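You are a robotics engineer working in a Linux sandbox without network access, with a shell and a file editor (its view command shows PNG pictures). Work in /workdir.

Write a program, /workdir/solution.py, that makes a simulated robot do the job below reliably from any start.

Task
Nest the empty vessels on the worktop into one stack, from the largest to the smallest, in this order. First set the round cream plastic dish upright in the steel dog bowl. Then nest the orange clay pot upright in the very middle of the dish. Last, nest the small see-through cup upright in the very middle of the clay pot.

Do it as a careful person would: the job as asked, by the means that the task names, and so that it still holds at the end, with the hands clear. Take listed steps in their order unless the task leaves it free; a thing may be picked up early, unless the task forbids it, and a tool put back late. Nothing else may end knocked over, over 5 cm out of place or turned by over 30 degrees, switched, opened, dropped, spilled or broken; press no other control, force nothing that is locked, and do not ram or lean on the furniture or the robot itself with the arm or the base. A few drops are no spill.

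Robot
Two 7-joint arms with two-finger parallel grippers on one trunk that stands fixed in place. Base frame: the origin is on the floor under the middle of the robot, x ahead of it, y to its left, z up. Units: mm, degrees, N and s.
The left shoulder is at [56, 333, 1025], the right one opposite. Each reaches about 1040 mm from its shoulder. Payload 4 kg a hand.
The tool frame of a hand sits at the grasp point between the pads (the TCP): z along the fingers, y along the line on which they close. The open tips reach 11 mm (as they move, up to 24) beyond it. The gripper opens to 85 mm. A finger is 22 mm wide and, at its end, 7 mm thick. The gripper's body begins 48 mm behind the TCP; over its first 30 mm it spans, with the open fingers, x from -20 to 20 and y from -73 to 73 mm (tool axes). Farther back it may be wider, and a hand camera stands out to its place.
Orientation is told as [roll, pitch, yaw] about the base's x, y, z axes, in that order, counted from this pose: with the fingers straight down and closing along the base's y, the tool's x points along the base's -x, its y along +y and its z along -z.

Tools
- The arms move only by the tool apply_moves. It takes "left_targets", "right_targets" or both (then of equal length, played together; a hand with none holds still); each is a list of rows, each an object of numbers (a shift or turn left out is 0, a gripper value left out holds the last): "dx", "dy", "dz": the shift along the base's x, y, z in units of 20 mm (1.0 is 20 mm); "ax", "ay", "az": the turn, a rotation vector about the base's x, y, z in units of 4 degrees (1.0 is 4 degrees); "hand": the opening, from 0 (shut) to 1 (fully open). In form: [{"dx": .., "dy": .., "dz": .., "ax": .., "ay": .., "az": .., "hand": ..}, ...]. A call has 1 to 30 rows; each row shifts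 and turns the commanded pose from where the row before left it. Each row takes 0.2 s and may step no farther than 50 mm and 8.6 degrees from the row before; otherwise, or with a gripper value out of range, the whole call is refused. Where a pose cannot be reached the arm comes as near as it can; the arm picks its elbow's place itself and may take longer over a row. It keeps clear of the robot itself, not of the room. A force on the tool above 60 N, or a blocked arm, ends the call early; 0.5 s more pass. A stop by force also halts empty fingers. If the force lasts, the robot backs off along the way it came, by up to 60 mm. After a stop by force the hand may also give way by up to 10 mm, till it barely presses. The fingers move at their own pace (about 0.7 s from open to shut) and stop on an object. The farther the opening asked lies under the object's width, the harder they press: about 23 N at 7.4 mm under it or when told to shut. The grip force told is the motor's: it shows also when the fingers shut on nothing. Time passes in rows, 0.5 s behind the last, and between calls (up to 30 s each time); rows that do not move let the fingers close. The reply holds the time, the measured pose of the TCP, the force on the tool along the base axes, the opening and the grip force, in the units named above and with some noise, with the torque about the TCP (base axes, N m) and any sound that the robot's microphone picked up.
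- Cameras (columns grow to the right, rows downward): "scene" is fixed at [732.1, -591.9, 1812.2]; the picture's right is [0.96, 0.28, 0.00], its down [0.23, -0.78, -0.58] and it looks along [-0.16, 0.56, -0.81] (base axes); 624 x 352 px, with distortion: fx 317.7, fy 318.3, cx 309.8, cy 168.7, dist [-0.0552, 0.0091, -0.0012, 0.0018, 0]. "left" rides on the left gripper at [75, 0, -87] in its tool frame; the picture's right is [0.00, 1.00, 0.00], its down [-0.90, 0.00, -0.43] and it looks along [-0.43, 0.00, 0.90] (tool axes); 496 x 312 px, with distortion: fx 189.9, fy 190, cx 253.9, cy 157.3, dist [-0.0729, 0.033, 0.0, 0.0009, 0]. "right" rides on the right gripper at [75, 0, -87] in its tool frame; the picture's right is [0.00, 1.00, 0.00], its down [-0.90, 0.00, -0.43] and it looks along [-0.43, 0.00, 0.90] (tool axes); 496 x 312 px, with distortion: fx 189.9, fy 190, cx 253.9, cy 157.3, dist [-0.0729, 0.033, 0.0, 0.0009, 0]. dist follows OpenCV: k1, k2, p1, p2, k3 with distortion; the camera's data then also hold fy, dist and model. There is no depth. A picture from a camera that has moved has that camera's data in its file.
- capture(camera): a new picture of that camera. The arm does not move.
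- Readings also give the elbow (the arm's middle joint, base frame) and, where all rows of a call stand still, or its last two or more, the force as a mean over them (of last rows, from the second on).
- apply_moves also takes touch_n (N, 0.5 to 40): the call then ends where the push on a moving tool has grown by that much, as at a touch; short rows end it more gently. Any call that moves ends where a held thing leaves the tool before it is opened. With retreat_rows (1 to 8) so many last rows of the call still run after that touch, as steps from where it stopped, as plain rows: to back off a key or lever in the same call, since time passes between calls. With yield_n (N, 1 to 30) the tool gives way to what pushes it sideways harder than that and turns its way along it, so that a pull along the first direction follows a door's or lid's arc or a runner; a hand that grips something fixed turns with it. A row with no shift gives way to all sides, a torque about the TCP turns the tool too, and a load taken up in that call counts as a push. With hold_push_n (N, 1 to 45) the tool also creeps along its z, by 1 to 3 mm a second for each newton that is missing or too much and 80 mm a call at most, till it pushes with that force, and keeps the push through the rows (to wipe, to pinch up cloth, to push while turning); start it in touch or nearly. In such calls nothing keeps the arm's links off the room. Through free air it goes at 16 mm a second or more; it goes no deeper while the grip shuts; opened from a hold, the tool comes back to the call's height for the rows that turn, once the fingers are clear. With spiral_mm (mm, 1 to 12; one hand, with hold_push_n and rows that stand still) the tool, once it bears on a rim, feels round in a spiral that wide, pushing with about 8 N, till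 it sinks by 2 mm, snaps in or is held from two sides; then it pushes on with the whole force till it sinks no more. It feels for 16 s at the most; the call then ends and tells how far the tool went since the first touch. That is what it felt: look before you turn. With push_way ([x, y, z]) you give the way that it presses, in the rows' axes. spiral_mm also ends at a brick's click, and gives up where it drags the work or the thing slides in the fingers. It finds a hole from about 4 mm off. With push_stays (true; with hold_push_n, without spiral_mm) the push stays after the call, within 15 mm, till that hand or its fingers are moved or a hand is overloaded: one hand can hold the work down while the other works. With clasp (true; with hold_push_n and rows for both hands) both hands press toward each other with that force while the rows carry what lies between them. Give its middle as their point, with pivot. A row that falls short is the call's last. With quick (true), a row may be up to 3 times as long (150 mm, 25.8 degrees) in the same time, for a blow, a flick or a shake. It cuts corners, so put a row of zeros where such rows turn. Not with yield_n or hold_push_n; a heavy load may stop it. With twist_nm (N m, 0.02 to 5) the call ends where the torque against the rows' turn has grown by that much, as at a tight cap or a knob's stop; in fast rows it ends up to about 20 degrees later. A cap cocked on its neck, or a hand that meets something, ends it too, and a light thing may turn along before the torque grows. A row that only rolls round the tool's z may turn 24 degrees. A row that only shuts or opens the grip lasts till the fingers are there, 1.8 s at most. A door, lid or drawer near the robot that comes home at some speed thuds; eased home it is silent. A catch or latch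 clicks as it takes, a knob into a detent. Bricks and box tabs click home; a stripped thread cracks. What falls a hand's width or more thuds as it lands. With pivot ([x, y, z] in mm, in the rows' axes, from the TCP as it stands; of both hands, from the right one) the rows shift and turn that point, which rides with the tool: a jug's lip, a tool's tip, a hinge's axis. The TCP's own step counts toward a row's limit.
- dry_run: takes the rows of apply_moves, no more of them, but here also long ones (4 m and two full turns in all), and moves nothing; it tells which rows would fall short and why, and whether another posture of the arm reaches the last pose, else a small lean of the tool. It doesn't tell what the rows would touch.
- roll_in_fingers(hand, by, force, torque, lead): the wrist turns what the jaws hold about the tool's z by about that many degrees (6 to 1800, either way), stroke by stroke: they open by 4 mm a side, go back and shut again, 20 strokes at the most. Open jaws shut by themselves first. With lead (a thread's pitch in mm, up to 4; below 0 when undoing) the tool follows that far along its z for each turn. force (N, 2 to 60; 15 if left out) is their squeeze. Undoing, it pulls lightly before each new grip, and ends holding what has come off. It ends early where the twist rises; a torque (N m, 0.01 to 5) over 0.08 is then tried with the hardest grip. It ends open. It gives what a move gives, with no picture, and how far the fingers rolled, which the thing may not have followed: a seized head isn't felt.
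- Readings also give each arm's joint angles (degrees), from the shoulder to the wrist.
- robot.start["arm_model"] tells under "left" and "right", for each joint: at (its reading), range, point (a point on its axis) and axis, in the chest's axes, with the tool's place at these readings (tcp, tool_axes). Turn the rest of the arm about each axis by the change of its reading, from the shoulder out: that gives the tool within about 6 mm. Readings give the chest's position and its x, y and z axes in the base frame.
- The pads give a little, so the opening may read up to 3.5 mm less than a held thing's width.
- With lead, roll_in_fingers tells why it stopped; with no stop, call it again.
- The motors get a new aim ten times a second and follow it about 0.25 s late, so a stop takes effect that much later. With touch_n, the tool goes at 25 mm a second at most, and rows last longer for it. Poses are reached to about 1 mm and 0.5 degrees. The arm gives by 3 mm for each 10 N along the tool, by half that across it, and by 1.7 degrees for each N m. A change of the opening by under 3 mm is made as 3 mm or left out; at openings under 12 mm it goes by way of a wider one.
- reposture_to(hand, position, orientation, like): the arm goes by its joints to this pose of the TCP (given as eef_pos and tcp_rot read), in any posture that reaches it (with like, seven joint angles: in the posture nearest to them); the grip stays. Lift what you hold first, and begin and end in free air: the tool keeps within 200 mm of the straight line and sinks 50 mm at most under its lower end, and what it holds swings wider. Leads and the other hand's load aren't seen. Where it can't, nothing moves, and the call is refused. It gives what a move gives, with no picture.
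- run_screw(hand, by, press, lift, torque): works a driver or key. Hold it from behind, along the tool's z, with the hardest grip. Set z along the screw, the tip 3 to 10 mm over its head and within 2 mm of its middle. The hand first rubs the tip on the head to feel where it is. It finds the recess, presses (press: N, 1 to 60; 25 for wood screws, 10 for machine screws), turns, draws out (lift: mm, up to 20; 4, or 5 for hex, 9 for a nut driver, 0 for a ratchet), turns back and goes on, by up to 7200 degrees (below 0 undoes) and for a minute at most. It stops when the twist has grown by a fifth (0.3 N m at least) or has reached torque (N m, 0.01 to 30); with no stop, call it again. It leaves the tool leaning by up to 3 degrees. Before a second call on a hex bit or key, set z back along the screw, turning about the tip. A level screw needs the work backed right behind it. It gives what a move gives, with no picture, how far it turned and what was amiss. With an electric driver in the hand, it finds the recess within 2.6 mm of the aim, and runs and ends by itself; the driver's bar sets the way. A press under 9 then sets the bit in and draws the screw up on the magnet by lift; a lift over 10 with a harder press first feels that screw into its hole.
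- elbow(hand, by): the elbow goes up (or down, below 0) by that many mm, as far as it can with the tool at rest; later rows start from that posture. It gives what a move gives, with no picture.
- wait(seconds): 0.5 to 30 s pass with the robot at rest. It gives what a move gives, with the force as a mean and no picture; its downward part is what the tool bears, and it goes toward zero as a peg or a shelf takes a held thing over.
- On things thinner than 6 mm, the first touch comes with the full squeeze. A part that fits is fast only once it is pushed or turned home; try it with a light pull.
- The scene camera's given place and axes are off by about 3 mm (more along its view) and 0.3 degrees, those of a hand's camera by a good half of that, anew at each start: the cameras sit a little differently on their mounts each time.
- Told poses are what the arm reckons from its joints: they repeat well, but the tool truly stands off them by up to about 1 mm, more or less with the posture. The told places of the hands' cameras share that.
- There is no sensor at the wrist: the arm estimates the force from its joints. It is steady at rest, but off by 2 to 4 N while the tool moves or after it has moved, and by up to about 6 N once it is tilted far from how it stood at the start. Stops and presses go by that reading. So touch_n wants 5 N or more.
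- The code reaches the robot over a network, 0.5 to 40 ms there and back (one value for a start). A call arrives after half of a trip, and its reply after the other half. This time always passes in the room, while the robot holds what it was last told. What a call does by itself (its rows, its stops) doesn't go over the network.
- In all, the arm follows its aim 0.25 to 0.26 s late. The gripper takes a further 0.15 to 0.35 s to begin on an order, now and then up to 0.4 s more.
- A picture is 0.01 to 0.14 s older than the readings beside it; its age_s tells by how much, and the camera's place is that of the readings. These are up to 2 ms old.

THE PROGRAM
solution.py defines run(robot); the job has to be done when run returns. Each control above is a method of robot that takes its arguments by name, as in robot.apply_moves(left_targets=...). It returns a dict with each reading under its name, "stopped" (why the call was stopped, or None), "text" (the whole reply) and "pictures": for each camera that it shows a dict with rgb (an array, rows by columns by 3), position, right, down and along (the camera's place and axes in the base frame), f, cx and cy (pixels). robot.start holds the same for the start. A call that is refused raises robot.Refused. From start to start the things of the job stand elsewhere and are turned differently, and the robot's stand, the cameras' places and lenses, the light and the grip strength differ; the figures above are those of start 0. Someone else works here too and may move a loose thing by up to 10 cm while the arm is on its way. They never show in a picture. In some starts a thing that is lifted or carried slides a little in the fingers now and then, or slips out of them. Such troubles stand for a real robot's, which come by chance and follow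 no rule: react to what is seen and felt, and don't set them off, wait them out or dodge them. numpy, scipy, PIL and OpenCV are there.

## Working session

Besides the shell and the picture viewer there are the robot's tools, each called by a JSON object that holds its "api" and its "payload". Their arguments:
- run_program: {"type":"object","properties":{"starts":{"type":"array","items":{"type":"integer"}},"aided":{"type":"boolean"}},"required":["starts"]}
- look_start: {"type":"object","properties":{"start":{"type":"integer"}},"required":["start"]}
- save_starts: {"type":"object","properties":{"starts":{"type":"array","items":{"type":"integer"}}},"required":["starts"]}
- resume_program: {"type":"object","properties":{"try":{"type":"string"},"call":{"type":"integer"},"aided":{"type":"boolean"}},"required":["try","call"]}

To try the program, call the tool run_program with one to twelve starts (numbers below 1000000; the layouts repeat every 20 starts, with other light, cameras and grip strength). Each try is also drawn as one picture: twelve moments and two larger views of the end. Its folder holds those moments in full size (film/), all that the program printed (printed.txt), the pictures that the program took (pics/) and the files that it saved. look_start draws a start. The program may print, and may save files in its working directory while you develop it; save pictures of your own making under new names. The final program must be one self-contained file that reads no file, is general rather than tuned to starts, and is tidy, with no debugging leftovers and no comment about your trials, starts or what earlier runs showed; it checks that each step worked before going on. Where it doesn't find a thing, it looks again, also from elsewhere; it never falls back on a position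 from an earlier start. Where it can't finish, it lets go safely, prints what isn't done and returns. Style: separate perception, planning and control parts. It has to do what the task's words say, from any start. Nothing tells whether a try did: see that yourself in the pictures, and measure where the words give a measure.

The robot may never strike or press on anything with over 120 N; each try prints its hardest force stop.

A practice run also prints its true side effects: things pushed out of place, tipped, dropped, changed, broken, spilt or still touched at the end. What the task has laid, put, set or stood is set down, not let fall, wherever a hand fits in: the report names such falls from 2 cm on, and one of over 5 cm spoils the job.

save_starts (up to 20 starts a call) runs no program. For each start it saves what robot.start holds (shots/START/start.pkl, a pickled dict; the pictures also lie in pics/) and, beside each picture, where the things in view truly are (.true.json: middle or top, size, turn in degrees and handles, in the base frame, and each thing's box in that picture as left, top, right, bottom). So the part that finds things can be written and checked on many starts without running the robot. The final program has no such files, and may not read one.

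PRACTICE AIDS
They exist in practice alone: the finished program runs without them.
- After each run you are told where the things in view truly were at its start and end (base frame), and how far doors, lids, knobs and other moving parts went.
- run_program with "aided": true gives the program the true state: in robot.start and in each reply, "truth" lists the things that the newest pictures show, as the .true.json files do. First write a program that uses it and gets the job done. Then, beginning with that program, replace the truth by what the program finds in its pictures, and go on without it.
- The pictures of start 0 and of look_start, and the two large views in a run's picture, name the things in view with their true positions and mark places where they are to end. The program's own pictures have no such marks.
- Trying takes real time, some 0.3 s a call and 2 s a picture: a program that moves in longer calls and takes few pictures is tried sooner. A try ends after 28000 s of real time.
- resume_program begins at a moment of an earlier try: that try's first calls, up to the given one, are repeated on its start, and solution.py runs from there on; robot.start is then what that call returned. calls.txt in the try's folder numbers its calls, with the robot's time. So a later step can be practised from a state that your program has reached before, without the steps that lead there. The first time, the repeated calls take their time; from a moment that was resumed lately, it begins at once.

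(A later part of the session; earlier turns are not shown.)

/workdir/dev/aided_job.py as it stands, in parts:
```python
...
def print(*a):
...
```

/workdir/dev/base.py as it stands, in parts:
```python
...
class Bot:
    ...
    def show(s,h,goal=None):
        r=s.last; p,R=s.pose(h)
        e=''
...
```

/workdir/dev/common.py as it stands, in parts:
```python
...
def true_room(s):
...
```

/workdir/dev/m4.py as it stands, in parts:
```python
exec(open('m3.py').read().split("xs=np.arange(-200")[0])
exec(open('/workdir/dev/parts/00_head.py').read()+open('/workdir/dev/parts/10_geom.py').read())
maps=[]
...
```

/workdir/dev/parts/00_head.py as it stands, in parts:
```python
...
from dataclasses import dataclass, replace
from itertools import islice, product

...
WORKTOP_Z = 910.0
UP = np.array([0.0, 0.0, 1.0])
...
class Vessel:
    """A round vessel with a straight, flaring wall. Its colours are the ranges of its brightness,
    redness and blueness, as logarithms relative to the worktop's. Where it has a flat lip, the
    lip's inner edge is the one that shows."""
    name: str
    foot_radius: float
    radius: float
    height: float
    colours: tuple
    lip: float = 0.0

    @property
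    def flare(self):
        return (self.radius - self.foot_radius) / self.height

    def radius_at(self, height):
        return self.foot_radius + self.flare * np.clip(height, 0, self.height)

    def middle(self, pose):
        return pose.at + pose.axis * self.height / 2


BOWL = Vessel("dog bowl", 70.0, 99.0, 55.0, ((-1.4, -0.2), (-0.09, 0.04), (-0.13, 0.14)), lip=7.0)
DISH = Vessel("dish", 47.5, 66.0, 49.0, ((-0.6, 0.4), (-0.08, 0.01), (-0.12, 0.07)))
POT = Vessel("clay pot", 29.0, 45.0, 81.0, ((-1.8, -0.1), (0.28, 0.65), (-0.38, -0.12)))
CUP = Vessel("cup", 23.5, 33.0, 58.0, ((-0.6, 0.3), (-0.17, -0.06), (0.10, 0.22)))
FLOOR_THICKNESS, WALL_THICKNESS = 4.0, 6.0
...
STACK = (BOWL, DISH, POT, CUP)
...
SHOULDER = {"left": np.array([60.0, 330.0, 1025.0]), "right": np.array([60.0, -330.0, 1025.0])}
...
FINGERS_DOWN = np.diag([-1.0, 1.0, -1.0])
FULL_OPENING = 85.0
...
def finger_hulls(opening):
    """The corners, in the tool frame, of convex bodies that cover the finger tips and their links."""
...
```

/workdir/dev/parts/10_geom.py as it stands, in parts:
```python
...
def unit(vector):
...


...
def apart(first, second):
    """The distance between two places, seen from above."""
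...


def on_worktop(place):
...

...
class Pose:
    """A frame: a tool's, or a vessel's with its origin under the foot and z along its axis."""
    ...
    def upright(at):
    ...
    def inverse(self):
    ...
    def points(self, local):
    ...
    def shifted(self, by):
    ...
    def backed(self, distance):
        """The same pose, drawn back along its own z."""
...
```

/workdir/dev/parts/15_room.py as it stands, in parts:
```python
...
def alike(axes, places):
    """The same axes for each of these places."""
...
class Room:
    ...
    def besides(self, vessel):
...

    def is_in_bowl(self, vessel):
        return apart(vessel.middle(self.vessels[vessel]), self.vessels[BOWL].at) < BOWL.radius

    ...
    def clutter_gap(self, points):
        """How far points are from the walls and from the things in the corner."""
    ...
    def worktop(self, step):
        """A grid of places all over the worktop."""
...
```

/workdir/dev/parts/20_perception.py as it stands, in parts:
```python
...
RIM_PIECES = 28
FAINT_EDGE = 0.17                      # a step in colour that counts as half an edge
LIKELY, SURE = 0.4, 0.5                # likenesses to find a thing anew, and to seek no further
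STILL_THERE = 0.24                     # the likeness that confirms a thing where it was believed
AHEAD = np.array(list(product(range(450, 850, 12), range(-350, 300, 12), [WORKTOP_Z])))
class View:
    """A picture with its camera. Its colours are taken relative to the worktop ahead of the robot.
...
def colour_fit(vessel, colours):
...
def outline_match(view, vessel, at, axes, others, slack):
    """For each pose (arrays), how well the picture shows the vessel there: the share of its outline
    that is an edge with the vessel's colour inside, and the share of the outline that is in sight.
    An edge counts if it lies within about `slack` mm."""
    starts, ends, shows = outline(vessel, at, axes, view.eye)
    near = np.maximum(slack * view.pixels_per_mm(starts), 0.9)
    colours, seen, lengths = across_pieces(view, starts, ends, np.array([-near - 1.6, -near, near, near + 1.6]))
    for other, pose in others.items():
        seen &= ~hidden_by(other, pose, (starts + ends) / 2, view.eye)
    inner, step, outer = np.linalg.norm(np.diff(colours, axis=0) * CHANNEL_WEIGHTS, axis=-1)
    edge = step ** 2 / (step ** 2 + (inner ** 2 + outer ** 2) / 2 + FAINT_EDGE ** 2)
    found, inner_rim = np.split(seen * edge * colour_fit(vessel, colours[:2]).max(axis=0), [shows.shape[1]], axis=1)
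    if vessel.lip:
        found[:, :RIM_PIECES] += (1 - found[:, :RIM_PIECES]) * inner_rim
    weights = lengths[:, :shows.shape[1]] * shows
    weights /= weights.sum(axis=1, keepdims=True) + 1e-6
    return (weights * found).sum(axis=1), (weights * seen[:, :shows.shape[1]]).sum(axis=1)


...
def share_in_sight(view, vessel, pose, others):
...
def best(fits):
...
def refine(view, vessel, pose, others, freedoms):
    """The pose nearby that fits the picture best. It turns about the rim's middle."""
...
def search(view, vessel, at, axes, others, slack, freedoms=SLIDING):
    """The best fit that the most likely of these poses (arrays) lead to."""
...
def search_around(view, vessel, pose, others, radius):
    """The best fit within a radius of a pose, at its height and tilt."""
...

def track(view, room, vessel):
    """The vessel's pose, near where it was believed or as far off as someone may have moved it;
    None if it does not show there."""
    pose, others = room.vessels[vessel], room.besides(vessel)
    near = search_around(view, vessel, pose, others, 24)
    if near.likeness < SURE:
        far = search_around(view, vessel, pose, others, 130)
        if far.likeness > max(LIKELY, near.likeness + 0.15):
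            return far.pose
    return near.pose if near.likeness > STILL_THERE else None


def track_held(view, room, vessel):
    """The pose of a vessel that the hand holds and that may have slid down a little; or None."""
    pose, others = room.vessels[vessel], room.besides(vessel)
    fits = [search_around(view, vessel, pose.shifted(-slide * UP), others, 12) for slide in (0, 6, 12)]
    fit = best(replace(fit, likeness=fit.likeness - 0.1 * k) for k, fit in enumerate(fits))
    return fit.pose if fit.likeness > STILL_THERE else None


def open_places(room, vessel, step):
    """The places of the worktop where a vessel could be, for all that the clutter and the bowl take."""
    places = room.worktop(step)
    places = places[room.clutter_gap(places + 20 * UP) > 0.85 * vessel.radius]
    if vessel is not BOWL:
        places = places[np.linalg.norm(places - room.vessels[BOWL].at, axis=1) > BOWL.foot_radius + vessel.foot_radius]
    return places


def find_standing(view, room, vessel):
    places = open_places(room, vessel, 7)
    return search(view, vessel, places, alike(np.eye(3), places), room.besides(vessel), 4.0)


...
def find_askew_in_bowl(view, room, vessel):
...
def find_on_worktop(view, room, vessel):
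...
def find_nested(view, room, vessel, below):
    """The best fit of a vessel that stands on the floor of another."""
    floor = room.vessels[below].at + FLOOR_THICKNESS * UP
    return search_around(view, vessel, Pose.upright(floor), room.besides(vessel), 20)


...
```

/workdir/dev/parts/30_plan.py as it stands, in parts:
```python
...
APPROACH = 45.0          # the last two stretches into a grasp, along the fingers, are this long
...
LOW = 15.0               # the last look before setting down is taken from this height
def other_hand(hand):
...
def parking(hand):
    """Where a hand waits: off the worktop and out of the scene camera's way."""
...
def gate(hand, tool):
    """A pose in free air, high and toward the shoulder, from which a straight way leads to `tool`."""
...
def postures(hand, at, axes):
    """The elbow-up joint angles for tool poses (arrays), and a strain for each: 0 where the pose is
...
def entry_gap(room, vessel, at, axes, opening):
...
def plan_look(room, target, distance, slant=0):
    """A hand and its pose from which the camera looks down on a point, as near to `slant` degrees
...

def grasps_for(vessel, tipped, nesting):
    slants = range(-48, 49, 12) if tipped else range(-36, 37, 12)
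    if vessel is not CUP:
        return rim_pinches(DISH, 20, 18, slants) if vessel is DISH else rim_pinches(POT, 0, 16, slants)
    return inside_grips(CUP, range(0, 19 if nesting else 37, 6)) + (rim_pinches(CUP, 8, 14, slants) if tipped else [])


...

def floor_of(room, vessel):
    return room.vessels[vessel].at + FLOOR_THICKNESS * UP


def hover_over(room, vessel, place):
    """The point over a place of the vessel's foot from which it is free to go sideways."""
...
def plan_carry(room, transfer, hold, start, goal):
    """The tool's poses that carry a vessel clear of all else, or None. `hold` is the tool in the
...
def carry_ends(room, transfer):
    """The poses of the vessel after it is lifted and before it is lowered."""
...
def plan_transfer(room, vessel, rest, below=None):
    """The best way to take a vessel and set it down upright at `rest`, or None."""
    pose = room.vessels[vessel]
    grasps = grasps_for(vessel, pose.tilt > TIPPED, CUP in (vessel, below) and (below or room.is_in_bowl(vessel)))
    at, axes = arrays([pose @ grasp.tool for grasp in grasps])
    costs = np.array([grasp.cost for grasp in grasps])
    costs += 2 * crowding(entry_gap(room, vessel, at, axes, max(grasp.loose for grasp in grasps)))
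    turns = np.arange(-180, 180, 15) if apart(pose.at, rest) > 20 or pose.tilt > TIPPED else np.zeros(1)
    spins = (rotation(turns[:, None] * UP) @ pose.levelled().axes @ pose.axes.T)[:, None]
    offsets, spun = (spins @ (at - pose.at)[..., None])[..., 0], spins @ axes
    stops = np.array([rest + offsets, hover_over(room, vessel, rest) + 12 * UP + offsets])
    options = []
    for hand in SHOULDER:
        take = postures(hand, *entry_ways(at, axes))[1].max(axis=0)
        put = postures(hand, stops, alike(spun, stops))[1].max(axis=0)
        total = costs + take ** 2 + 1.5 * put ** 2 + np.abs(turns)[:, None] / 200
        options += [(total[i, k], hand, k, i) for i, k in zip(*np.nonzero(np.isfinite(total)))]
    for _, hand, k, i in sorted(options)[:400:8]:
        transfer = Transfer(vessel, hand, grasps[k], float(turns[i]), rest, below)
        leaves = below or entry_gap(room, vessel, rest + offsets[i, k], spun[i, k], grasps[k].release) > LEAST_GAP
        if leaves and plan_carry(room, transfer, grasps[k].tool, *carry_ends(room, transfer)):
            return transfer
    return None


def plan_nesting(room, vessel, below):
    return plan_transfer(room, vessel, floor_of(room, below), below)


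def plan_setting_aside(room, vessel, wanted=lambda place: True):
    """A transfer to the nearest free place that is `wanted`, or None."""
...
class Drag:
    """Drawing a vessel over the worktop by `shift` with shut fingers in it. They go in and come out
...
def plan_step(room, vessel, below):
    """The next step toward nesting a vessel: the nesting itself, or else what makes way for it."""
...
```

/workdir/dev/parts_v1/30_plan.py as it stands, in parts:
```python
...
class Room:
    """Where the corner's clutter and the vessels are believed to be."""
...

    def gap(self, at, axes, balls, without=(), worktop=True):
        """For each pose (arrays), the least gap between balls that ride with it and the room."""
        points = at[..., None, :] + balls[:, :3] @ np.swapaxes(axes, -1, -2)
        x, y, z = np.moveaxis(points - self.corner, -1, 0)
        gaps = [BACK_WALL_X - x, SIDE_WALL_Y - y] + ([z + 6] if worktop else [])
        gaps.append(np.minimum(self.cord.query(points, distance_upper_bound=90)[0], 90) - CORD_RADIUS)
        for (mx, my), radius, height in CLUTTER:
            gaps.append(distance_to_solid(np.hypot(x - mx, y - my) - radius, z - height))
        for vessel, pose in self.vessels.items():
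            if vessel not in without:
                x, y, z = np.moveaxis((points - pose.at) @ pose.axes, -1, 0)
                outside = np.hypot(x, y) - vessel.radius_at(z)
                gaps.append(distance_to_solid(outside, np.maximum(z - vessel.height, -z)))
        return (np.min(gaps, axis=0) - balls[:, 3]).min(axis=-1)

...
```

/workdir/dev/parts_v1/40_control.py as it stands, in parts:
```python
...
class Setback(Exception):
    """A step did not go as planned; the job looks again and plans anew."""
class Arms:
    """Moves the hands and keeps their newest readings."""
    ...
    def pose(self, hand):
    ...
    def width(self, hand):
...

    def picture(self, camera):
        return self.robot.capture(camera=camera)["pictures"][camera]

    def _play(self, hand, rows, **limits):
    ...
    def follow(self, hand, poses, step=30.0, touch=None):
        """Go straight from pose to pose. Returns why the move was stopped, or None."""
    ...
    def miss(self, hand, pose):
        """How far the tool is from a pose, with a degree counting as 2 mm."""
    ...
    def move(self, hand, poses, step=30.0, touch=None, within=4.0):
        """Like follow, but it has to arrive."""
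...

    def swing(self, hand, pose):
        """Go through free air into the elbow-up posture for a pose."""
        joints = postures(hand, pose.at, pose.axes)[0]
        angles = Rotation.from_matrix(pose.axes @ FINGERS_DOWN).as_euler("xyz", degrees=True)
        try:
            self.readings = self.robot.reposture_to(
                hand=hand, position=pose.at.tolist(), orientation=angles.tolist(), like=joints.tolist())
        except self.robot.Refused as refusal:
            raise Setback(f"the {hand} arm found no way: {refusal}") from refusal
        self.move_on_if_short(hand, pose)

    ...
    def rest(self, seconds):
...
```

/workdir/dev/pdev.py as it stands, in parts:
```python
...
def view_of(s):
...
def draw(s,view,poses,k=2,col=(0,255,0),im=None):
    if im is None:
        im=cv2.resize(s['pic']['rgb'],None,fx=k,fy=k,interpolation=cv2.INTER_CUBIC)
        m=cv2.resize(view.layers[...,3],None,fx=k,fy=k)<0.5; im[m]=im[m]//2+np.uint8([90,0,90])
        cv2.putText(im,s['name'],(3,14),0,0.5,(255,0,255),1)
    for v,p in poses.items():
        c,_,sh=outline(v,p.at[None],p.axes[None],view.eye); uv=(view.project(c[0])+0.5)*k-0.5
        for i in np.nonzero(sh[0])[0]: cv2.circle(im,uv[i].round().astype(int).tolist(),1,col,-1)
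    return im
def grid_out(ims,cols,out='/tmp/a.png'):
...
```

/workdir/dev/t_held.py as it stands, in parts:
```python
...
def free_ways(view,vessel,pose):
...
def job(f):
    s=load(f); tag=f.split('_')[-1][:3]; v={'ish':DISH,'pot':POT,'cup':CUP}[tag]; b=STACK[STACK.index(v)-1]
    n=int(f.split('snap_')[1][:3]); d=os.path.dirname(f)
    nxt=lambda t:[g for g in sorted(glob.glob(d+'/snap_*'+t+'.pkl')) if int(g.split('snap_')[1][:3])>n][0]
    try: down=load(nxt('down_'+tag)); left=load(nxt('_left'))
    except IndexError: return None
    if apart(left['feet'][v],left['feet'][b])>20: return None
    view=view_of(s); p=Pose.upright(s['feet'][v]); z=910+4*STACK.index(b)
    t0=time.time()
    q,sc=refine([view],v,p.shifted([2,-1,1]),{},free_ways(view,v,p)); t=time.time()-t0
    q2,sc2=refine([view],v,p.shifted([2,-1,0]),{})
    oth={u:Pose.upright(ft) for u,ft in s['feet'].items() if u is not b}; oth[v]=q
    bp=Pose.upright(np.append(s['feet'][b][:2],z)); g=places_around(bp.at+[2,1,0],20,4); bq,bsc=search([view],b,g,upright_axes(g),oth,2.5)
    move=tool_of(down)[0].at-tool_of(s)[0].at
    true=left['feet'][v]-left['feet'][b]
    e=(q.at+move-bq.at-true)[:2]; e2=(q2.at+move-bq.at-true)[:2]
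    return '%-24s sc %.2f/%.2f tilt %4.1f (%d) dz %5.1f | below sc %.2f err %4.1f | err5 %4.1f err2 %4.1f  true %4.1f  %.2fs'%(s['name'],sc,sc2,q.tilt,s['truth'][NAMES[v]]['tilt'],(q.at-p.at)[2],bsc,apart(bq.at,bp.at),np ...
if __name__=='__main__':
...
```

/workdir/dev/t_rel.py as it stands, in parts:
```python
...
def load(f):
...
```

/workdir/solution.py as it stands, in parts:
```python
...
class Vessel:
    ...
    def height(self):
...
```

```bash
cd /workdir/dev && python3 - <<'E'
p='parts/00_head.py'; s=open(p).read()
s=s.replace("(-0.12, 0.07)))","(-0.12, 0.07)), lip=3.0)").replace("(-0.38, -0.12)))","(-0.38, -0.12)), lip=4.0)")
s=s.replace('''redness and blueness, as logarithms relative to the worktop's. Where it has a flat lip, the
    lip's inner edge is the one that shows."""''','''redness and blueness, as logarithms relative to the worktop's. `lip` is the width of its rim,
    where that shows."""''')
open(p,'w').write(s)
p='parts/20_perception.py'; s=open(p).read()
s=s.replace('''        found[:, :RIM_PIECES] += (1 - found[:, :RIM_PIECES]) * inner_rim
''','''        found[:, :RIM_PIECES] = 0.8 * (1 - (1 - found[:, :RIM_PIECES]) * (1 - inner_rim))
''')
open(p,'w').write(s)
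E
cat > t_out.py <<'E'
from t_rel import *
def job(f):
    s=load(f); view=view_of(s); v={'ish':DISH,'pot':POT,'cup':CUP}[f[-7:-4]]
    room=true_room(int(s['name'].split('_')[0])%20); room.vessels.update({u:Pose.upright(ft) for u,ft in s['feet'].items()})
    p=Pose.upright(on_worktop(s['feet'][v])); room.vessels[v]=p.shifted([5,3,0])
    q=search_around(view,v,room.vessels[v],room.besides(v),24)
    return s['name'],v,q,p,share_in_sight(view,v,p,room.besides(v)),f
F=[f for f in sorted(glob.glob('../runs/01[01]_*/snap_*.pkl')) if any(k in f for k in ('_gate_','_far_','_near_','_in_'))]
R=Pool(2).map(job,F); ims=[]; G={}
for n,v,q,p,sight,f in R:
    e=apart(q.pose.at,p.at); G.setdefault(n.split('_',3)[3],[]).append((sight,q.likeness,e))
    if (e>7 or q.likeness<0.33) and sight>0.4:
        print(n,'%.2f err %.1f sight %.2f'%(q.likeness,e,sight)); s=load(f); view=view_of(s); v=[u for u in STACK if u==v][0]
        ims.append(draw(s,view,{v:p},k=1,col=(255,0,0),im=draw(s,view,{v:q.pose},k=1)))
for k,a in sorted(G.items()):
    a=np.array(a); print(k,len(a),'sight %.2f %.2f'%(a[:,0].min(),np.median(a[:,0])),'score %.2f %.2f'%(a[:,1].min(),np.median(a[:,1])),'err %.1f %.1f'%(np.median(a[:,2]),a[:,2].max()))
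grid_out(ims[:16],4)
E
sed -i 's/c,_,sh=outline(v,p.at\[None\],p.axes\[None\],view.eye); /c,_,sh=outline(v,p.at[None],p.axes[None],view.eye); /' pdev.py; python3 t_out.py
```

```text
2_030_right_near_pot 0.64 err 13.5 sight 0.73
7_006_left_in_pot 0.53 err 7.9 sight 0.71
7_046_right_near_pot 0.62 err 12.6 sight 0.93
7_069_right_gate_cup 0.33 err 2.1 sight 0.44
8_011_right_near_ish 0.48 err 7.3 sight 0.81
8_039_right_in_pot 0.52 err 7.6 sight 0.71
30_030_right_near_pot 0.57 err 9.8 sight 0.77
39_003_left_far_ish 0.45 err 7.8 sight 0.91
39_004_left_near_ish 0.37 err 11.4 sight 0.91
far_cup 21 sight 0.72 0.79 score 0.52 0.61 err 2.4 4.0
far_ish 38 sight 0.84 0.89 score 0.45 0.54 err 2.5 7.8
far_pot 24 sight 0.86 0.88 score 0.60 0.65 err 2.5 5.0
gate_cup 21 sight 0.05 0.50 score 0.00 0.35 err 2.7 15.6
gate_ish 38 sight 0.73 1.00 score 0.47 0.56 err 2.7 6.7
gate_pot 25 sight 0.44 0.80 score 0.61 0.66 err 2.1 6.6
in_cup 19 sight 0.51 0.58 score 0.37 0.55 err 2.2 3.6
in_ish 19 sight 0.70 0.82 score 0.44 0.50 err 2.2 4.8
in_pot 19 sight 0.70 0.78 score 0.44 0.51 err 4.2 7.9
near_cup 21 sight 0.35 0.72 score 0.45 0.59 err 2.3 6.3
near_ish 38 sight 0.73 0.85 score 0.37 0.53 err 2.3 11.4
near_pot 24 sight 0.72 0.81 score 0.55 0.63 err 2.6 13.5
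```

View /tmp/a.png

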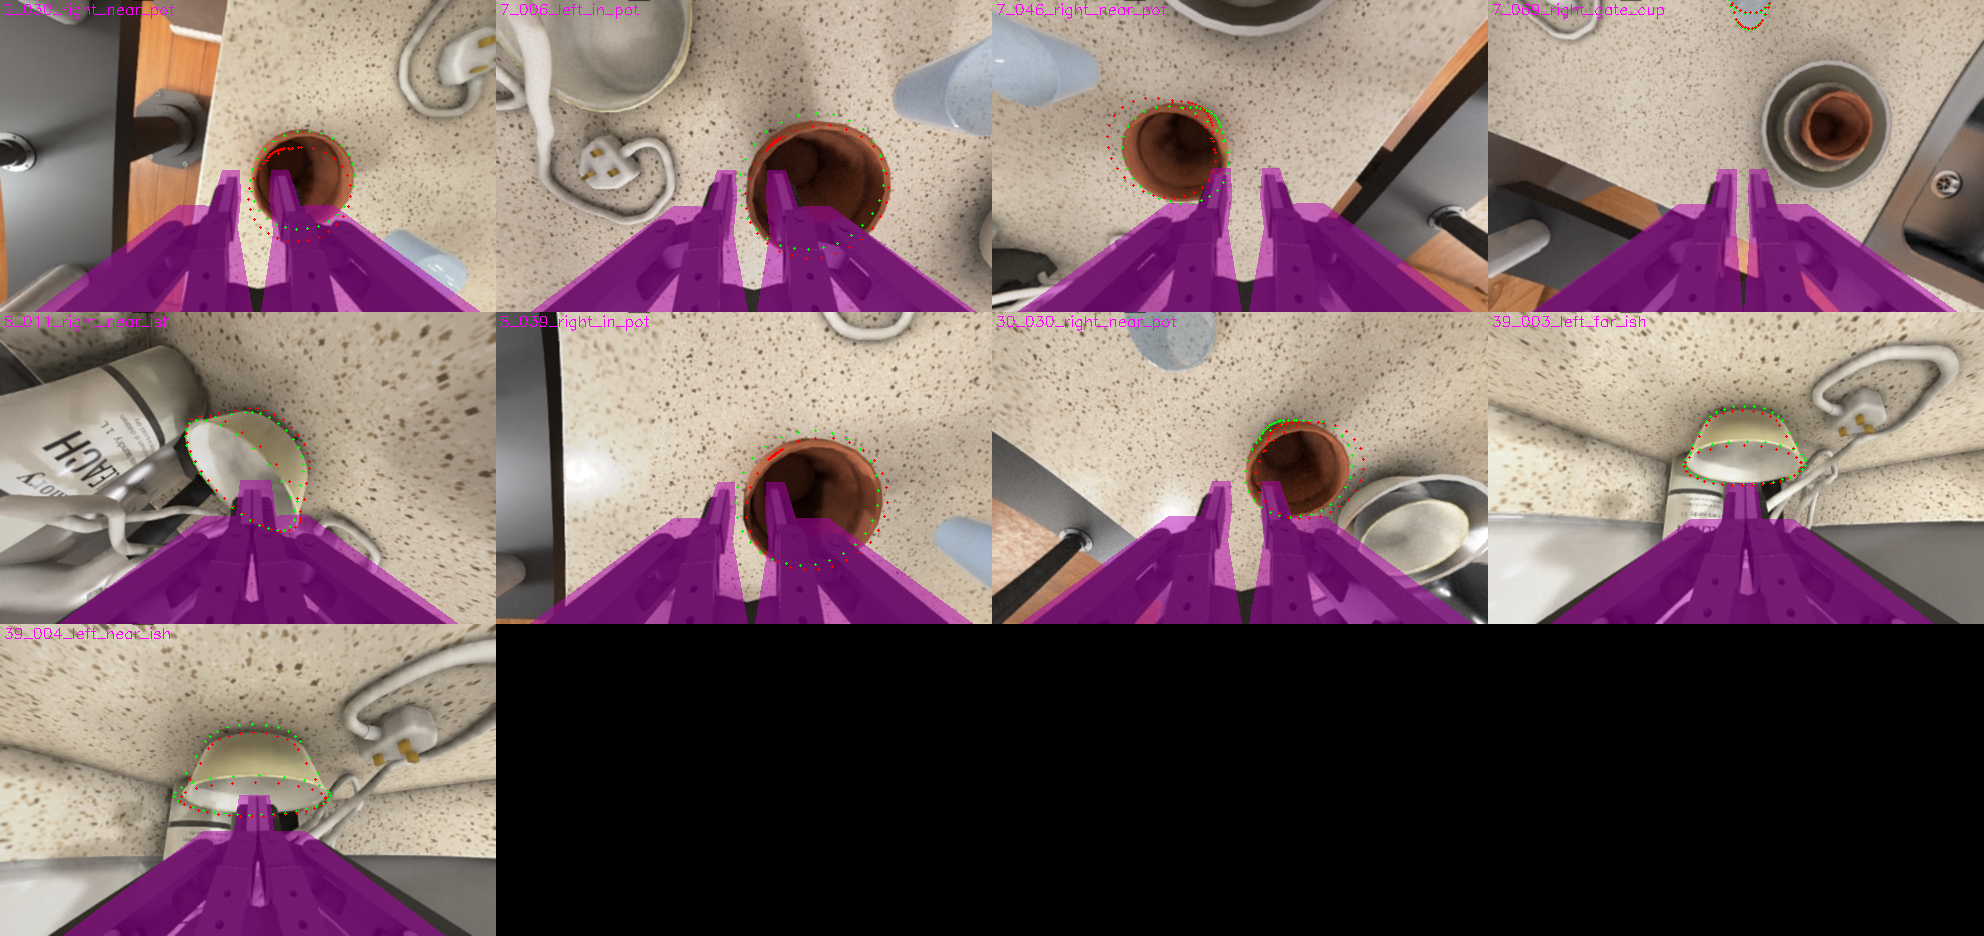

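```bash
cd /workdir/dev && python3 - <<'E'
p='parts/20_perception.py'; s=open(p).read()
s=s.replace('''    found, inner_rim = np.split(seen * edge * colour_fit(vessel, colours[:2]).max(axis=0), [shows.shape[1]], axis=1)
    if vessel.lip:
        found[:, :RIM_PIECES] = 0.8 * (1 - (1 - found[:, :RIM_PIECES]) * (1 - inner_rim))
    weights = lengths[:, :shows.shape[1]] * shows
    weights /= weights.sum(axis=1, keepdims=True) + 1e-6
    return (weights * found).sum(axis=1), (weights * seen[:, :shows.shape[1]]).sum(axis=1)
''','''    fitting, count = colour_fit(vessel, colours[:3]), shows.shape[1]
    found = seen * edge * fitting[:2].max(axis=0)
    if vessel.lip:
        inner_edge = (found * fitting[2])[:, count:]
        found[:, :RIM_PIECES] = 0.85 * (1 - (1 - found[:, :RIM_PIECES]) * (1 - inner_edge))
    weights = lengths[:, :count] * shows
    weights /= weights.sum(axis=1, keepdims=True) + 1e-6
    return (weights * found[:, :count]).sum(axis=1), (weights * seen[:, :count]).sum(axis=1)
''')
open(p,'w').write(s)
E
python3 t_out.py; python3 t_lip.py bowl 7 snap_000 scene_end _left.pkl hover_ish; python3 t_lip.py dish 3 snap_000 _left.pkl hover_pot; python3 t_lip.py pot 4 snap_000 _left.pkl hover_cup
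sed -i 's/refine(\[view\]/refine(view/g; s/search(\[view\]/search(view/g; s/upright_axes(g)/alike(np.eye(3),g)/g' t_held.py t_rel.py
python3 - <<'E'
s=open('t_held.py').read()
s=s.replace("q,sc=refine(view,v,p.shifted([2,-1,1]),{},free_ways(view,v,p)); t=time.time()-t0","r=refine(view,v,p.shifted([2,-1,1]),{},free_ways(view,v,p)); q,sc=r.pose,r.likeness; t=time.time()-t0")
s=s.replace("q2,sc2=refine(view,v,p.shifted([2,-1,0]),{})","r=search_around(view,v,p.shifted([2,-1,0]),{},12); q2,sc2=r.pose,r.likeness")
s=s.replace("bq,bsc=search(view,b,g,alike(np.eye(3),g),oth,2.5)","r=search(view,b,g,alike(np.eye(3),g),oth,2.5); bq,bsc=r.pose,r.likeness")
s=s[:s.index("    return '%-24s")]+'''    return sc,sc2,q.tilt,bsc,np.hypot(*e),np.hypot(*e2)
if __name__=='__main__':
    for k in sys.argv[1:]:
        F=[f for f in sorted(glob.glob('../runs/01[01]_*/snap_*.pkl')) if k in f]
        a=np.array(list(filter(None,Pool(2).map(job,F))))
        print(k,len(a),*['%s %.2f/%.2f/%.2f'%(n,c.min(),np.median(c),c.max()) for n,c in zip(('sc5','sc2','tilt','below','e5','e2'),a.T)])
'''
open('t_held.py','w').write(s)
E
python3 t_held.py _over_ish low_ish _over_pot low_pot down_pot _over_cup low_cup
```

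```text
2_030_right_near_pot 0.68 err 13.3 sight 0.73
7_046_right_near_pot 0.65 err 12.6 sight 0.93
7_069_right_gate_cup 0.33 err 2.1 sight 0.44
8_011_right_near_ish 0.50 err 7.3 sight 0.81
30_030_right_near_pot 0.57 err 11.7 sight 0.77
39_003_left_far_ish 0.46 err 11.3 sight 0.91
39_004_left_near_ish 0.37 err 12.1 sight 0.91
far_cup 21 sight 0.72 0.79 score 0.52 0.61 err 2.4 4.0
far_ish 38 sight 0.84 0.89 score 0.46 0.57 err 2.8 11.3
far_pot 24 sight 0.86 0.88 score 0.63 0.68 err 2.5 4.7
gate_cup 21 sight 0.05 0.50 score 0.00 0.35 err 2.7 15.6
gate_ish 38 sight 0.73 1.00 score 0.50 0.59 err 2.5 6.9
gate_pot 25 sight 0.44 0.80 score 0.64 0.69 err 2.0 6.6
in_cup 19 sight 0.51 0.58 score 0.37 0.55 err 2.2 3.6
in_ish 19 sight 0.70 0.82 score 0.46 0.53 err 2.2 6.8
in_pot 19 sight 0.70 0.78 score 0.46 0.59 err 2.1 4.5
near_cup 21 sight 0.35 0.72 score 0.45 0.59 err 2.3 6.3
near_ish 38 sight 0.73 0.85 score 0.37 0.55 err 2.3 12.1
near_pot 24 sight 0.72 0.81 score 0.57 0.67 err 2.6 13.3
dog bowl scene free   lip 7.0 n 37 true min/10/50 0.53 0.56 0.68 false 50/max 0.28 0.41 margin 0.22 err 4.8 8.3 15.5
dog bowl hand  free   lip 7.0 n 71 true min/10/50 0.37 0.52 0.66 false 50/max 0.32 0.51 margin -0.02 err 2.3 4.5 9.5
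dish scene free   lip 3.0 n 19 true min/10/50 0.61 0.63 0.66 false 50/max 0.43 0.51 margin 0.17 err 7.6 13.3 19.8
dish hand  free   lip 3.0 n 20 true min/10/50 0.45 0.50 0.55 false 50/max 0.28 0.41 margin 0.10 err 2.5 5.2 10.1
dish hand  nested lip 3.0 n 65 true min/10/50 0.50 0.58 0.66 false 50/max 0.28 0.39 margin 0.20 err 2.2 4.1 5.6
clay pot scene free   lip 4.0 n 19 true min/10/50 0.65 0.66 0.72 false 50/max 0.26 0.34 margin 0.36 err 5.6 10.9 17.5
clay pot hand  free   lip 4.0 n 8 true min/10/50 0.63 0.64 0.69 false 50/max 0.19 0.33 margin 0.38 err 2.4 6.8 12.7
clay pot hand  nested lip 4.0 n 44 true min/10/50 0.63 0.68 0.73 false 50/max 0.18 0.38 margin 0.29 err 2.2 3.4 4.5
_over_ish 19 sc5 0.54/0.58/0.63 sc2 0.41/0.51/0.59 tilt 0.94/2.19/3.49 below 0.42/0.66/0.79 e5 0.13/1.45/5.71 e2 0.14/1.22/2.53
low_ish 19 sc5 0.52/0.66/0.74 sc2 0.50/0.58/0.65 tilt 0.35/2.31/9.64 below 0.31/0.58/0.67 e5 0.21/2.84/11.19 e2 0.71/2.08/10.51
_over_pot 17 sc5 0.59/0.70/0.76 sc2 0.47/0.60/0.71 tilt 1.01/1.65/6.83 below 0.65/0.72/0.76 e5 1.12/1.94/8.26 e2 0.14/1.87/3.11
low_pot 17 sc5 0.60/0.65/0.72 sc2 0.44/0.58/0.73 tilt 1.28/1.93/8.12 below 0.63/0.71/0.75 e5 0.69/2.17/12.89 e2 0.58/1.64/3.06
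down_pot 0
_over_cup 18 sc5 0.52/0.70/0.86 sc2 0.37/0.58/0.79 tilt 0.69/2.50/14.26 below 0.47/0.74/0.80 e5 0.10/3.34/20.50 e2 0.32/1.70/6.45
low_cup 18 sc5 0.58/0.77/0.90 sc2 0.38/0.62/0.87 tilt 0.70/4.09/15.21 below 0.37/0.71/0.87 e5 0.41/4.53/24.17 e2 0.32/1.76/3.23
```

```bash
cd /workdir/dev && python3 - <<'E'
p='parts/40_control.py'; s=open(p).read()
s=s[:s.index("    def swing(")]+'''    def shift(self, hand, by, **manner):
        self.move(hand, [self.pose(hand).shifted(by)], **manner)

    def swing(self, hand, pose):
        """Go through free air into the elbow-up posture for a pose."""
        joints = postures(hand, pose.at, pose.axes)[0]
        angles = Rotation.from_matrix(pose.axes @ FINGERS_DOWN).as_euler("xyz", degrees=True)
        try:
            self.readings = self.robot.reposture_to(
                hand=hand, position=pose.at.tolist(), orientation=angles.tolist(), like=joints.tolist())
        except self.robot.Refused as refusal:
            raise Setback(f"the {hand} arm found no way: {refusal}") from refusal
        if self.readings["stopped"] or self.miss(hand, pose) > 10:
            raise Setback(f"the {hand} arm was held up: {self.readings['stopped']}")

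    def rise(self, hand):
        """Go straight up and inward into free air."""
        way_out = gate(hand, self.pose(hand))
        if self.miss(hand, way_out) > 15:
            self.follow(hand, [way_out])

    def park(self, hand):
        if self.miss(hand, parking(hand)) > 20:
            self.rise(hand)
            self.swing(hand, parking(hand))

    def come_over(self, hand, pose):
        """Park the other hand and bring this one to the gate of a pose."""
        self.park(other_hand(hand))
        self.rise(hand)
        self.swing(hand, gate(hand, pose))

    def set_opening(self, hand, opening):
        self._play(hand, [{"hand": opening / FULL_OPENING}] * 2)


'''
s=s.replace('''    def picture(self, camera):
        return self.robot.capture(camera=camera)["pictures"][camera]
''','''    def view(self, camera):
        hulls = finger_hulls(self.width(camera)) if camera in SHOULDER else []
        picture = self.robot.capture(camera=camera)["pictures"][camera]
        return View(picture, [self.pose(camera).points(hull) for hull in hulls])
''')
open(p,'w').write(s)

p='parts/20_perception.py'; s=open(p).read()
i=s.index("def track(view"); j=s.index("def track_held")
s=s[:i]+'''def track(view, room, vessel):
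    """The vessel's fit near where it was believed, or as far off as someone may have moved it."""
    pose, others = room.vessels[vessel], room.besides(vessel)
    near = search_around(view, vessel, pose, others, 24)
    if near.likeness > SURE or (vessel is not BOWL and room.is_in_bowl(vessel)):
        return near
    far = search_around(view, vessel, pose, others, 130)
    moved = far.likeness > max(LIKELY, near.likeness + 0.15) and room.has_room_for(vessel, far.pose.at)
    return far if moved else near


'''+s[j:]
s=s.replace('''    """The pose of a vessel that the hand holds and that may have slid down a little; or None."""''','''    """The fit of a vessel that the hand holds and that may have slid down a little."""''')
s=s.replace('''    fit = best(replace(fit, likeness=fit.likeness - 0.1 * k) for k, fit in enumerate(fits))
    return fit.pose if fit.likeness > STILL_THERE else None
''','''    return best(replace(fit, likeness=fit.likeness - 0.1 * k) for k, fit in enumerate(fits))
''')
i=s.index("def open_places"); j=s.index("def find_standing")
s=s[:i]+'''def open_places(room, vessel, step):
    places = room.worktop(step)
    return places[room.has_room_for(vessel, places)]


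'''+s[j:]
s=s.replace('''    floor = room.vessels[below].at + FLOOR_THICKNESS * UP
    return search_around(view, vessel, Pose.upright(floor), room.besides(vessel), 20)''','''    return search_around(view, vessel, Pose.upright(room.floor_of(below)), room.besides(vessel), 20)''')
s=s.replace('''LIKELY, SURE = 0.4, 0.5                # likenesses to find a thing anew, and to seek no further
STILL_THERE = 0.24                     # the likeness that confirms a thing where it was believed''','''STILL_THERE = 0.3                      # the likeness that confirms a thing where it was believed,
LIKELY = 0.42                          # that finds it anew,
SURE = 0.5                             # and that ends the search for it''')
open(p,'w').write(s)

p='parts/15_room.py'; s=open(p).read()
s=s.replace('''    def is_in_bowl(self''','''    def floor_of(self, vessel):
        return self.vessels[vessel].at + FLOOR_THICKNESS * UP

    def is_in_bowl(self''')
s=s.replace('''    def gap(self''','''    def has_room_for(self, vessel, places):
        """Whether the clutter and the bowl leave room for a vessel at these places of the worktop."""
        clear = self.clutter_gap(places + 20 * UP) > 0.85 * vessel.radius
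        if vessel is BOWL:
            return clear
        return clear & (np.linalg.norm(places - self.vessels[BOWL].at, axis=-1) > BOWL.foot_radius + vessel.foot_radius)

    def gap(self''')
open(p,'w').write(s)
p='parts/30_plan.py'; s=open(p).read()
s=s.replace('''def floor_of(room, vessel):
    return room.vessels[vessel].at + FLOOR_THICKNESS * UP


''','').replace("floor_of(room, below)","room.floor_of(below)")
s=s.replace("CUP in (vessel, below) and (below or room.is_in_bowl(vessel)))","below is not None or room.is_in_bowl(vessel))").replace("def grasps_for(vessel, tipped, nesting)","def grasps_for(vessel, tipped, in_stack)").replace("19 if nesting else 37","19 if in_stack else 37")
open(p,'w').write(s)
E
cat > parts/50_job.py <<'E'
# ----------------------------------------------------------------------------------------------
# The job
# ----------------------------------------------------------------------------------------------

ROUNDS = 24
OFF_MIDDLE = {DISH: 7.0, POT: 3.5, CUP: 3.5}  # how far a vessel may stand off the middle of the one below


class Scout:
    """Looks at the worktop, from the scene camera and with the hands, and keeps the room up to date."""

    def __init__(self, arms):
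        self.arms = arms
        self.room = Room(np.array([750.0, 270.0, WORKTOP_Z]))
        self.knows_corner = False

    def view_from_above(self, target, distance, slant=0):
        look = plan_look(self.room, target, distance, slant)
        if look is None:
            raise Setback("no hand gets its camera over the place")
        hand, tool = look
        self.arms.come_over(hand, tool)
        self.arms.move(hand, [tool])
        return self.arms.view(hand)

    def views_of_worktop(self, guess):
        """Views from high up, one after the other: over a guess, if any, then all along the worktop."""
        targets = [np.array([560.0, y, WORKTOP_Z]) for y in (-250, 100)]
        for target in ([] if guess is None else [guess.at]) + targets:
            yield self.view_from_above(on_worktop(target), 340)

    def note(self, view, vessels):
        """Follow up those of these vessels that are in sight, and return the ones that show."""
        shown = []
        for vessel in vessels:
            pose = self.room.vessels[vessel]
            if share_in_sight(view, vessel, pose, self.room.besides(vessel)) > 0.3:
                fit = track(view, self.room, vessel)
                steep = unit(view.eye - pose.at - vessel.height * UP)[2] > 0.5
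                if fit.likeness > LIKELY and (steep or apart(fit.pose.at, pose.at) > 16):
                    self.room.vessels[vessel] = fit.pose
                if fit.likeness > STILL_THERE:
                    shown.append(vessel)
        return shown

    def find_corner(self, scene):
        for view in chain([scene], self.views_of_worktop(None)):
            corner = find_corner(view, self.room.corner, 300)
            if corner is not None:
                self.room.corner, self.knows_corner = corner, True
                return
        raise Setback("the corner with the iron's cord does not show")

    def find(self, vessel, scene):
        """Seek a vessel all over the worktop, and in the bowl if it is not there."""
        known = self.room.vessels.pop(vessel, None)
        fit = find_on_worktop(scene, self.room, vessel)
        if fit.likeness > LIKELY:
            agrees = known and apart(known.at, fit.pose.at) < 20 and known.axis @ fit.pose.axis > 0.9
            self.room.vessels[vessel] = known if agrees else fit.pose
            return
        for view in self.views_of_worktop(known or fit.pose):
            fit = find_on_worktop(view, self.room, vessel)
            if fit.likeness < SURE and vessel is not BOWL:
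                fit = best([fit, find_askew_in_bowl(view, self.room, vessel)])
            if fit.likeness > LIKELY:
                self.room.vessels[vessel] = fit.pose
                return
        raise Setback(f"the {vessel.name} is nowhere to be seen")

    def inspect_stack(self):
        """Look into the bowl from straight above. Returns the vessels that stand in it in their order."""
        view = self.view_from_above(self.room.vessels[BOWL].at + BOWL.height * UP, 230)
        if not self.note(view, [BOWL]):
            raise Setback("the dog bowl is not where it was")
        stack = [BOWL]
        for vessel in STACK[1:]:
            fit = find_nested(view, self.room, vessel, stack[-1])
            if fit.likeness < LIKELY:
                break
            self.room.vessels[vessel] = fit.pose
            stack.append(vessel)
        return stack

    def survey(self):
        """Find all the vessels. Returns those that are stacked, from the bowl up."""
        for hand in SHOULDER:
            self.arms.park(hand)
        scene = self.arms.view("scene")
        if not self.knows_corner:
            self.find_corner(scene)
        self.find(BOWL, scene)
        stack = self.inspect_stack()
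        seen_from_afar = search_around(scene, BOWL, self.room.vessels[BOWL], {}, 28)
        if seen_from_afar.likeness > LIKELY:
            scene.eye += self.room.vessels[BOWL].at - seen_from_afar.pose.at
        for vessel in (POT, CUP, DISH):
            if vessel not in stack:
                self.find(vessel, scene)
        return stack

    def look_closely(self, vessel):
        """Measure a vessel and what is around it from above, before a step is planned for it."""
        view = self.view_from_above(vessel.middle(self.room.vessels[vessel]), 270)
        corner = find_corner(view, self.room.corner, 30)
        if corner is not None:
            self.room.corner = corner
        loose = [other for other in STACK[1:] if other is vessel or not self.room.is_in_bowl(other)]
        if vessel not in self.note(view, loose):
            del self.room.vessels[vessel]
            raise Setback(f"the {vessel.name} is not where it seemed to be")


class Handler:
    """Carries out one planned step with one hand, looking before it acts and after."""

    def __init__(self, scout, step):
        self.scout, self.arms, self.room, self.step = scout, scout.arms, scout.room, step
        self.hand, self.vessel = step.hand, step.vessel
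        self.hold = None  # the tool in the vessel's frame while the hand holds it

    @property
    def pose(self):
        return self.arms.pose(self.hand) @ self.hold.inverse() if self.hold else self.room.vessels[self.vessel]

    def look(self):
        """Follow up the vessels in the hand's view. Returns those that show."""
        view, shown = self.arms.view(self.hand), []
        if self.hold:
            self.room.vessels[self.vessel] = self.pose
            fit = track_held(view, self.room, self.vessel)
            if fit.likeness < STILL_THERE:
                raise Setback(f"the {self.vessel.name} is not where the hand should hold it")
            self.room.vessels[self.vessel] = fit.pose
            self.hold = fit.pose.inverse() @ self.arms.pose(self.hand)
        return self.scout.note(view, [vessel for vessel in STACK if not (self.hold and vessel is self.vessel)])

    def reach_in(self, entry, opening):
        """Bring the fingers to a pose in the vessel's frame, following the vessel on the way."""
        planned = self.pose
        self.arms.come_over(self.hand, (planned @ entry).backed(2 * APPROACH))
        self.arms.set_opening(self.hand, opening)
        self.arms.move(self.hand, [(planned @ entry).backed(2 * APPROACH)])
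        self.look()
        for _ in range(3):
            aimed, tool = self.pose, self.pose @ entry
            if apart(planned.at, aimed.at) > 20 or entry_gap(self.room, self.vessel, tool.at, tool.axes, opening) < 0:
                raise Setback(f"the {self.vessel.name} or something near it has been moved")
            self.arms.move(self.hand, [tool.backed(APPROACH)])
            if self.vessel in self.look() and apart(aimed.at, self.pose.at) < 5:
                break
        else:
            raise Setback(f"the {self.vessel.name} does not show where it was")
        aimed = self.pose
        self.arms.move(self.hand, [aimed @ entry], touch=8)
        if self.vessel not in self.look() or apart(aimed.at, self.pose.at) > 8:
            raise Setback(f"the {self.vessel.name} is not at the fingers")

    def back_out(self):
        self.arms.follow(self.hand, [self.arms.pose(self.hand).backed(2 * APPROACH)])

    def drag(self):
        shift = self.step.shift
        try:
            self.reach_in(self.step.entry, 0)
            self.arms.shift(self.hand, shift + Drag.PLAY * unit(shift), step=10)
            self.room.vessels[self.vessel] = self.pose.shifted(shift)
            self.arms.shift(self.hand, -Drag.PLAY * unit(shift), step=10)
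        finally:
            self.back_out()

    def grip(self):
        grasp = self.step.grasp
        self.arms.set_opening(self.hand, grasp.tight)
        if not grasp.widths[0] <= self.arms.width(self.hand) <= grasp.widths[1]:
            raise Setback(f"the fingers missed the wall of the {self.vessel.name}")
        self.hold = self.pose.inverse() @ self.arms.pose(self.hand)
        self.look()

    def move_foot(self, place, **manner):
        self.arms.shift(self.hand, place - self.pose.at, **manner)

    def carry(self, place, turn):
        """Lift the vessel clear and bring it upright over a place."""
        start, goal = carry_ends(self.room, replace(self.step, rest=place, turn=turn))
        self.move_foot(start.at, step=8)
        self.look()
        way = plan_carry(self.room, self.step, self.hold, self.pose, goal)
        if way is None:
            raise Setback(f"there is no free way for the {self.vessel.name}")
        self.arms.move(self.hand, way, step=20)

    def line_up(self):
        """Hover over the very middle of the vessel below."""
        below = self.step.below
        for _ in range(3):
            if below not in self.look():
                raise Setback(f"the {below.name} does not show under the {self.vessel.name}")
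            floor = self.room.floor_of(below)
            if apart(self.pose.at, floor) < 15:
                return self.move_foot(hover_over(self.room, self.vessel, floor), within=1)
            self.carry(floor, 0)
        raise Setback(f"the {below.name} does not stay under the {self.vessel.name}")

    def touch_down(self, height):
        """Lower the vessel till it bears on what lies at this height."""
        self.arms.follow(self.hand, [self.arms.pose(self.hand).shifted((height - 4 - self.pose.at[2]) * UP)], 3, 6)
        if self.pose.at[2] > height + 12:
            raise Setback(f"the {self.vessel.name} caught on something on its way down")

    def lower_into(self, below):
        floor = self.room.floor_of(below)
        self.move_foot(floor + LOW * UP, touch=8, within=1.5)
        if below in self.look() and apart(self.room.floor_of(below), floor) < 5:
            floor = self.room.floor_of(below)
        self.move_foot(np.append(floor[:2], self.pose.at[2]), within=1)
        self.touch_down(floor[2])

    def put_back(self, place):
        """After a setback, set down what the hand still holds."""
        try:
            self.look()
            self.carry(place, 0)
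            self.touch_down(place[2])
        except Setback:
            if self.arms.width(self.hand) >= self.step.grasp.widths[0]:
                self.arms.follow(self.hand, [self.arms.pose(self.hand).shifted((WORKTOP_Z - self.pose.at[2]) * UP)], 5, 6)

    def transfer(self):
        step, origin = self.step, self.pose.at
        try:
            self.reach_in(step.grasp.tool, step.grasp.loose)
            self.grip()
            if apart(origin, step.rest) > 20 or not step.below:
                self.carry(step.rest, step.turn)
            if step.below:
                if self.pose.at[2] > step.rest[2] + LOW:
                    self.line_up()
                self.lower_into(step.below)
            else:
                self.touch_down(WORKTOP_Z)
        except Setback:
            if self.hold:
                self.put_back(origin)
            raise
        finally:
            if self.hold:
                self.room.vessels[self.vessel], self.hold = self.pose, None
                self.arms.set_opening(self.hand, step.grasp.release)
            self.back_out()


def first_amiss(room, stack, leeway):
    """The lowest vessel that is not yet in the very middle of the one below it, or None."""
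    for below, vessel in zip(STACK, STACK[1:]):
        if vessel not in stack:
            return vessel
        allowed = OFF_MIDDLE[vessel] * (leeway if vessel is stack[-1] else leeway + 0.6)
        if apart(room.vessels[vessel].at, room.vessels[below].at) > allowed:
            return vessel
    return None


def run(robot):
    arms = Arms(robot)
    scout = Scout(arms)
    room, amiss = scout.room, DISH
    for number in range(ROUNDS + 1):
        try:
            stack = scout.survey()
            amiss = first_amiss(room, stack, 1 + number / ROUNDS)
            if amiss is None or number == ROUNDS:
                break
            if amiss in stack[:-1]:
                step = plan_setting_aside(room, stack[-1])
            else:
                if amiss not in stack:
                    scout.look_closely(amiss)
                step = plan_step(room, amiss, STACK[STACK.index(amiss) - 1])
            if step is None:
                raise Setback(f"no way to get at the {amiss.name} is found")
            handler = Handler(scout, step)
            handler.drag() if isinstance(step, Drag) else handler.transfer()
        except Setback as setback:
            print(f"Looking again: {setback}.")
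    for hand in SHOULDER:
        arms.park(hand)
    print("The stack is complete." if amiss is None else f"Not done: the {amiss.name} is not nested.")
E
sed -i 's/from itertools import islice, product/from itertools import chain, islice, product/' parts/00_head.py
cat > spy_tail.py <<'E'


# ---- dev only: logging wrapper
import pickle, time, builtins, sys as _sys
def log(*a):
    with open('log.txt','a') as f: builtins.print(*a,file=f)
def print(*a):
    log('!!',*a); builtins.print(*[str(x)[:110] for x in a])
NAMES={BOWL:'dog bowl',DISH:'soaking dish',POT:'clay pot',CUP:'dosing cup'}
def _where():
    f=_sys._getframe(2); names=[]
    while f:
        n=f.f_code.co_name
        if n in ('survey','inspect_stack','look_closely','find','find_corner','reach_in','grip','carry','line_up','lower_into','put_back','touch_down','drag','back_out'): names.append(n)
        f=f.f_back
    return names[0] if names else ''
class Spy:
    def __init__(s,robot):
        s.r=robot; s.start=robot.start; s.Refused=robot.Refused; s.T={}; s.n=0; s.last=robot.start; s.eat(robot.start)
    def eat(s,r):
        if 'time' in r: s.last=r
        for t in r.get('truth',[]):
            if t['name'] in NAMES.values():
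                o=s.T.get(t['name'])
                if not o or np.abs(np.array(o['centre'])-t['centre']).max()>1.5 or abs(o['tilt']-t['tilt'])>1: log('      *',t['name'],[int(v) for v in t['centre']],'tilt',t['tilt'],t['foot_top_z'])
                s.T[t['name']]=t
    def __getattr__(s,name):
        def f(**kw):
            r=getattr(s.r,name)(**kw); w=_where()
            if name=='capture':
                pickle.dump(dict(pic=r['pictures'][kw['camera']],cam=kw['camera'],tag=w,truth={**s.T,**{t['name']:t for t in r.get('truth',[])}},room=(SC[0].room.corner,{v.name:(p.at,p.axes) for v,p in SC[0].room.vessels.items()}),readings={k:v for k,v in s.last.items() if k not in('pictures','truth','arm_model')}),open('snap_%03d_%s_%s.pkl'%(s.n,kw['camera'],w),'wb')); log('  snap',s.n,kw['camera'],w); s.n+=1
            elif name!='dry_run':
                h=kw.get('hand') or ('left' if 'left_targets' in kw else 'right')
                log('  t%.1f'%r['time'],w,name[:4],h[0],np.round(r[h+'_eef_pos']).astype(int),'F',r[h+'_force'],'w',r[h+'_width'],(r['stopped'] or '')[:70],{k:v for k,v in r.items() if 'short' in k or 'sound' in k or 'hear' in k} or '')
            s.eat(r); return r
        return f
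SC=[]
def _wrap(name):
    g=globals()[name]
    def f(view,room,vessel,*a):
        was=room.vessels.get(vessel); r=g(view,room,vessel,*a)
        if r.pose is not None: log('      ',name,vessel.name,'%.2f'%r.likeness,r.pose.at.round(1),'tilt %.0f'%r.pose.tilt,'d %.1f'%apart(was.at,r.pose.at) if was else '')
        return r
    globals()[name]=f
for _n in ('track','track_held','find_nested','find_on_worktop','find_askew_in_bowl'): _wrap(_n)
_hinit=Handler.__init__
def _init(self,scout,step):
    _hinit(self,scout,step)
    if isinstance(step,Drag): log('== DRAG',step.vessel.name,step.hand,step.shift.round(),'corner',scout.room.corner)
    else: log('== MOVE',step.vessel.name,step.hand,'lean %.0f'%(180-(self.pose@step.grasp.tool).tilt),'turn',step.turn,self.pose.at.round(),'->',step.rest.round(),step.below and step.below.name)
Handler.__init__=_init
_sinit=Scout.__init__
def _init2(self,arms): _sinit(self,arms); SC.append(self)
Scout.__init__=_init2
_run=run
def run(robot):
    spy=Spy(robot); _run(spy); log('END',spy.last['time'])
E
bash build.sh spy; cd ..; python3 -c "import solution"
```

```text
(no output)
```

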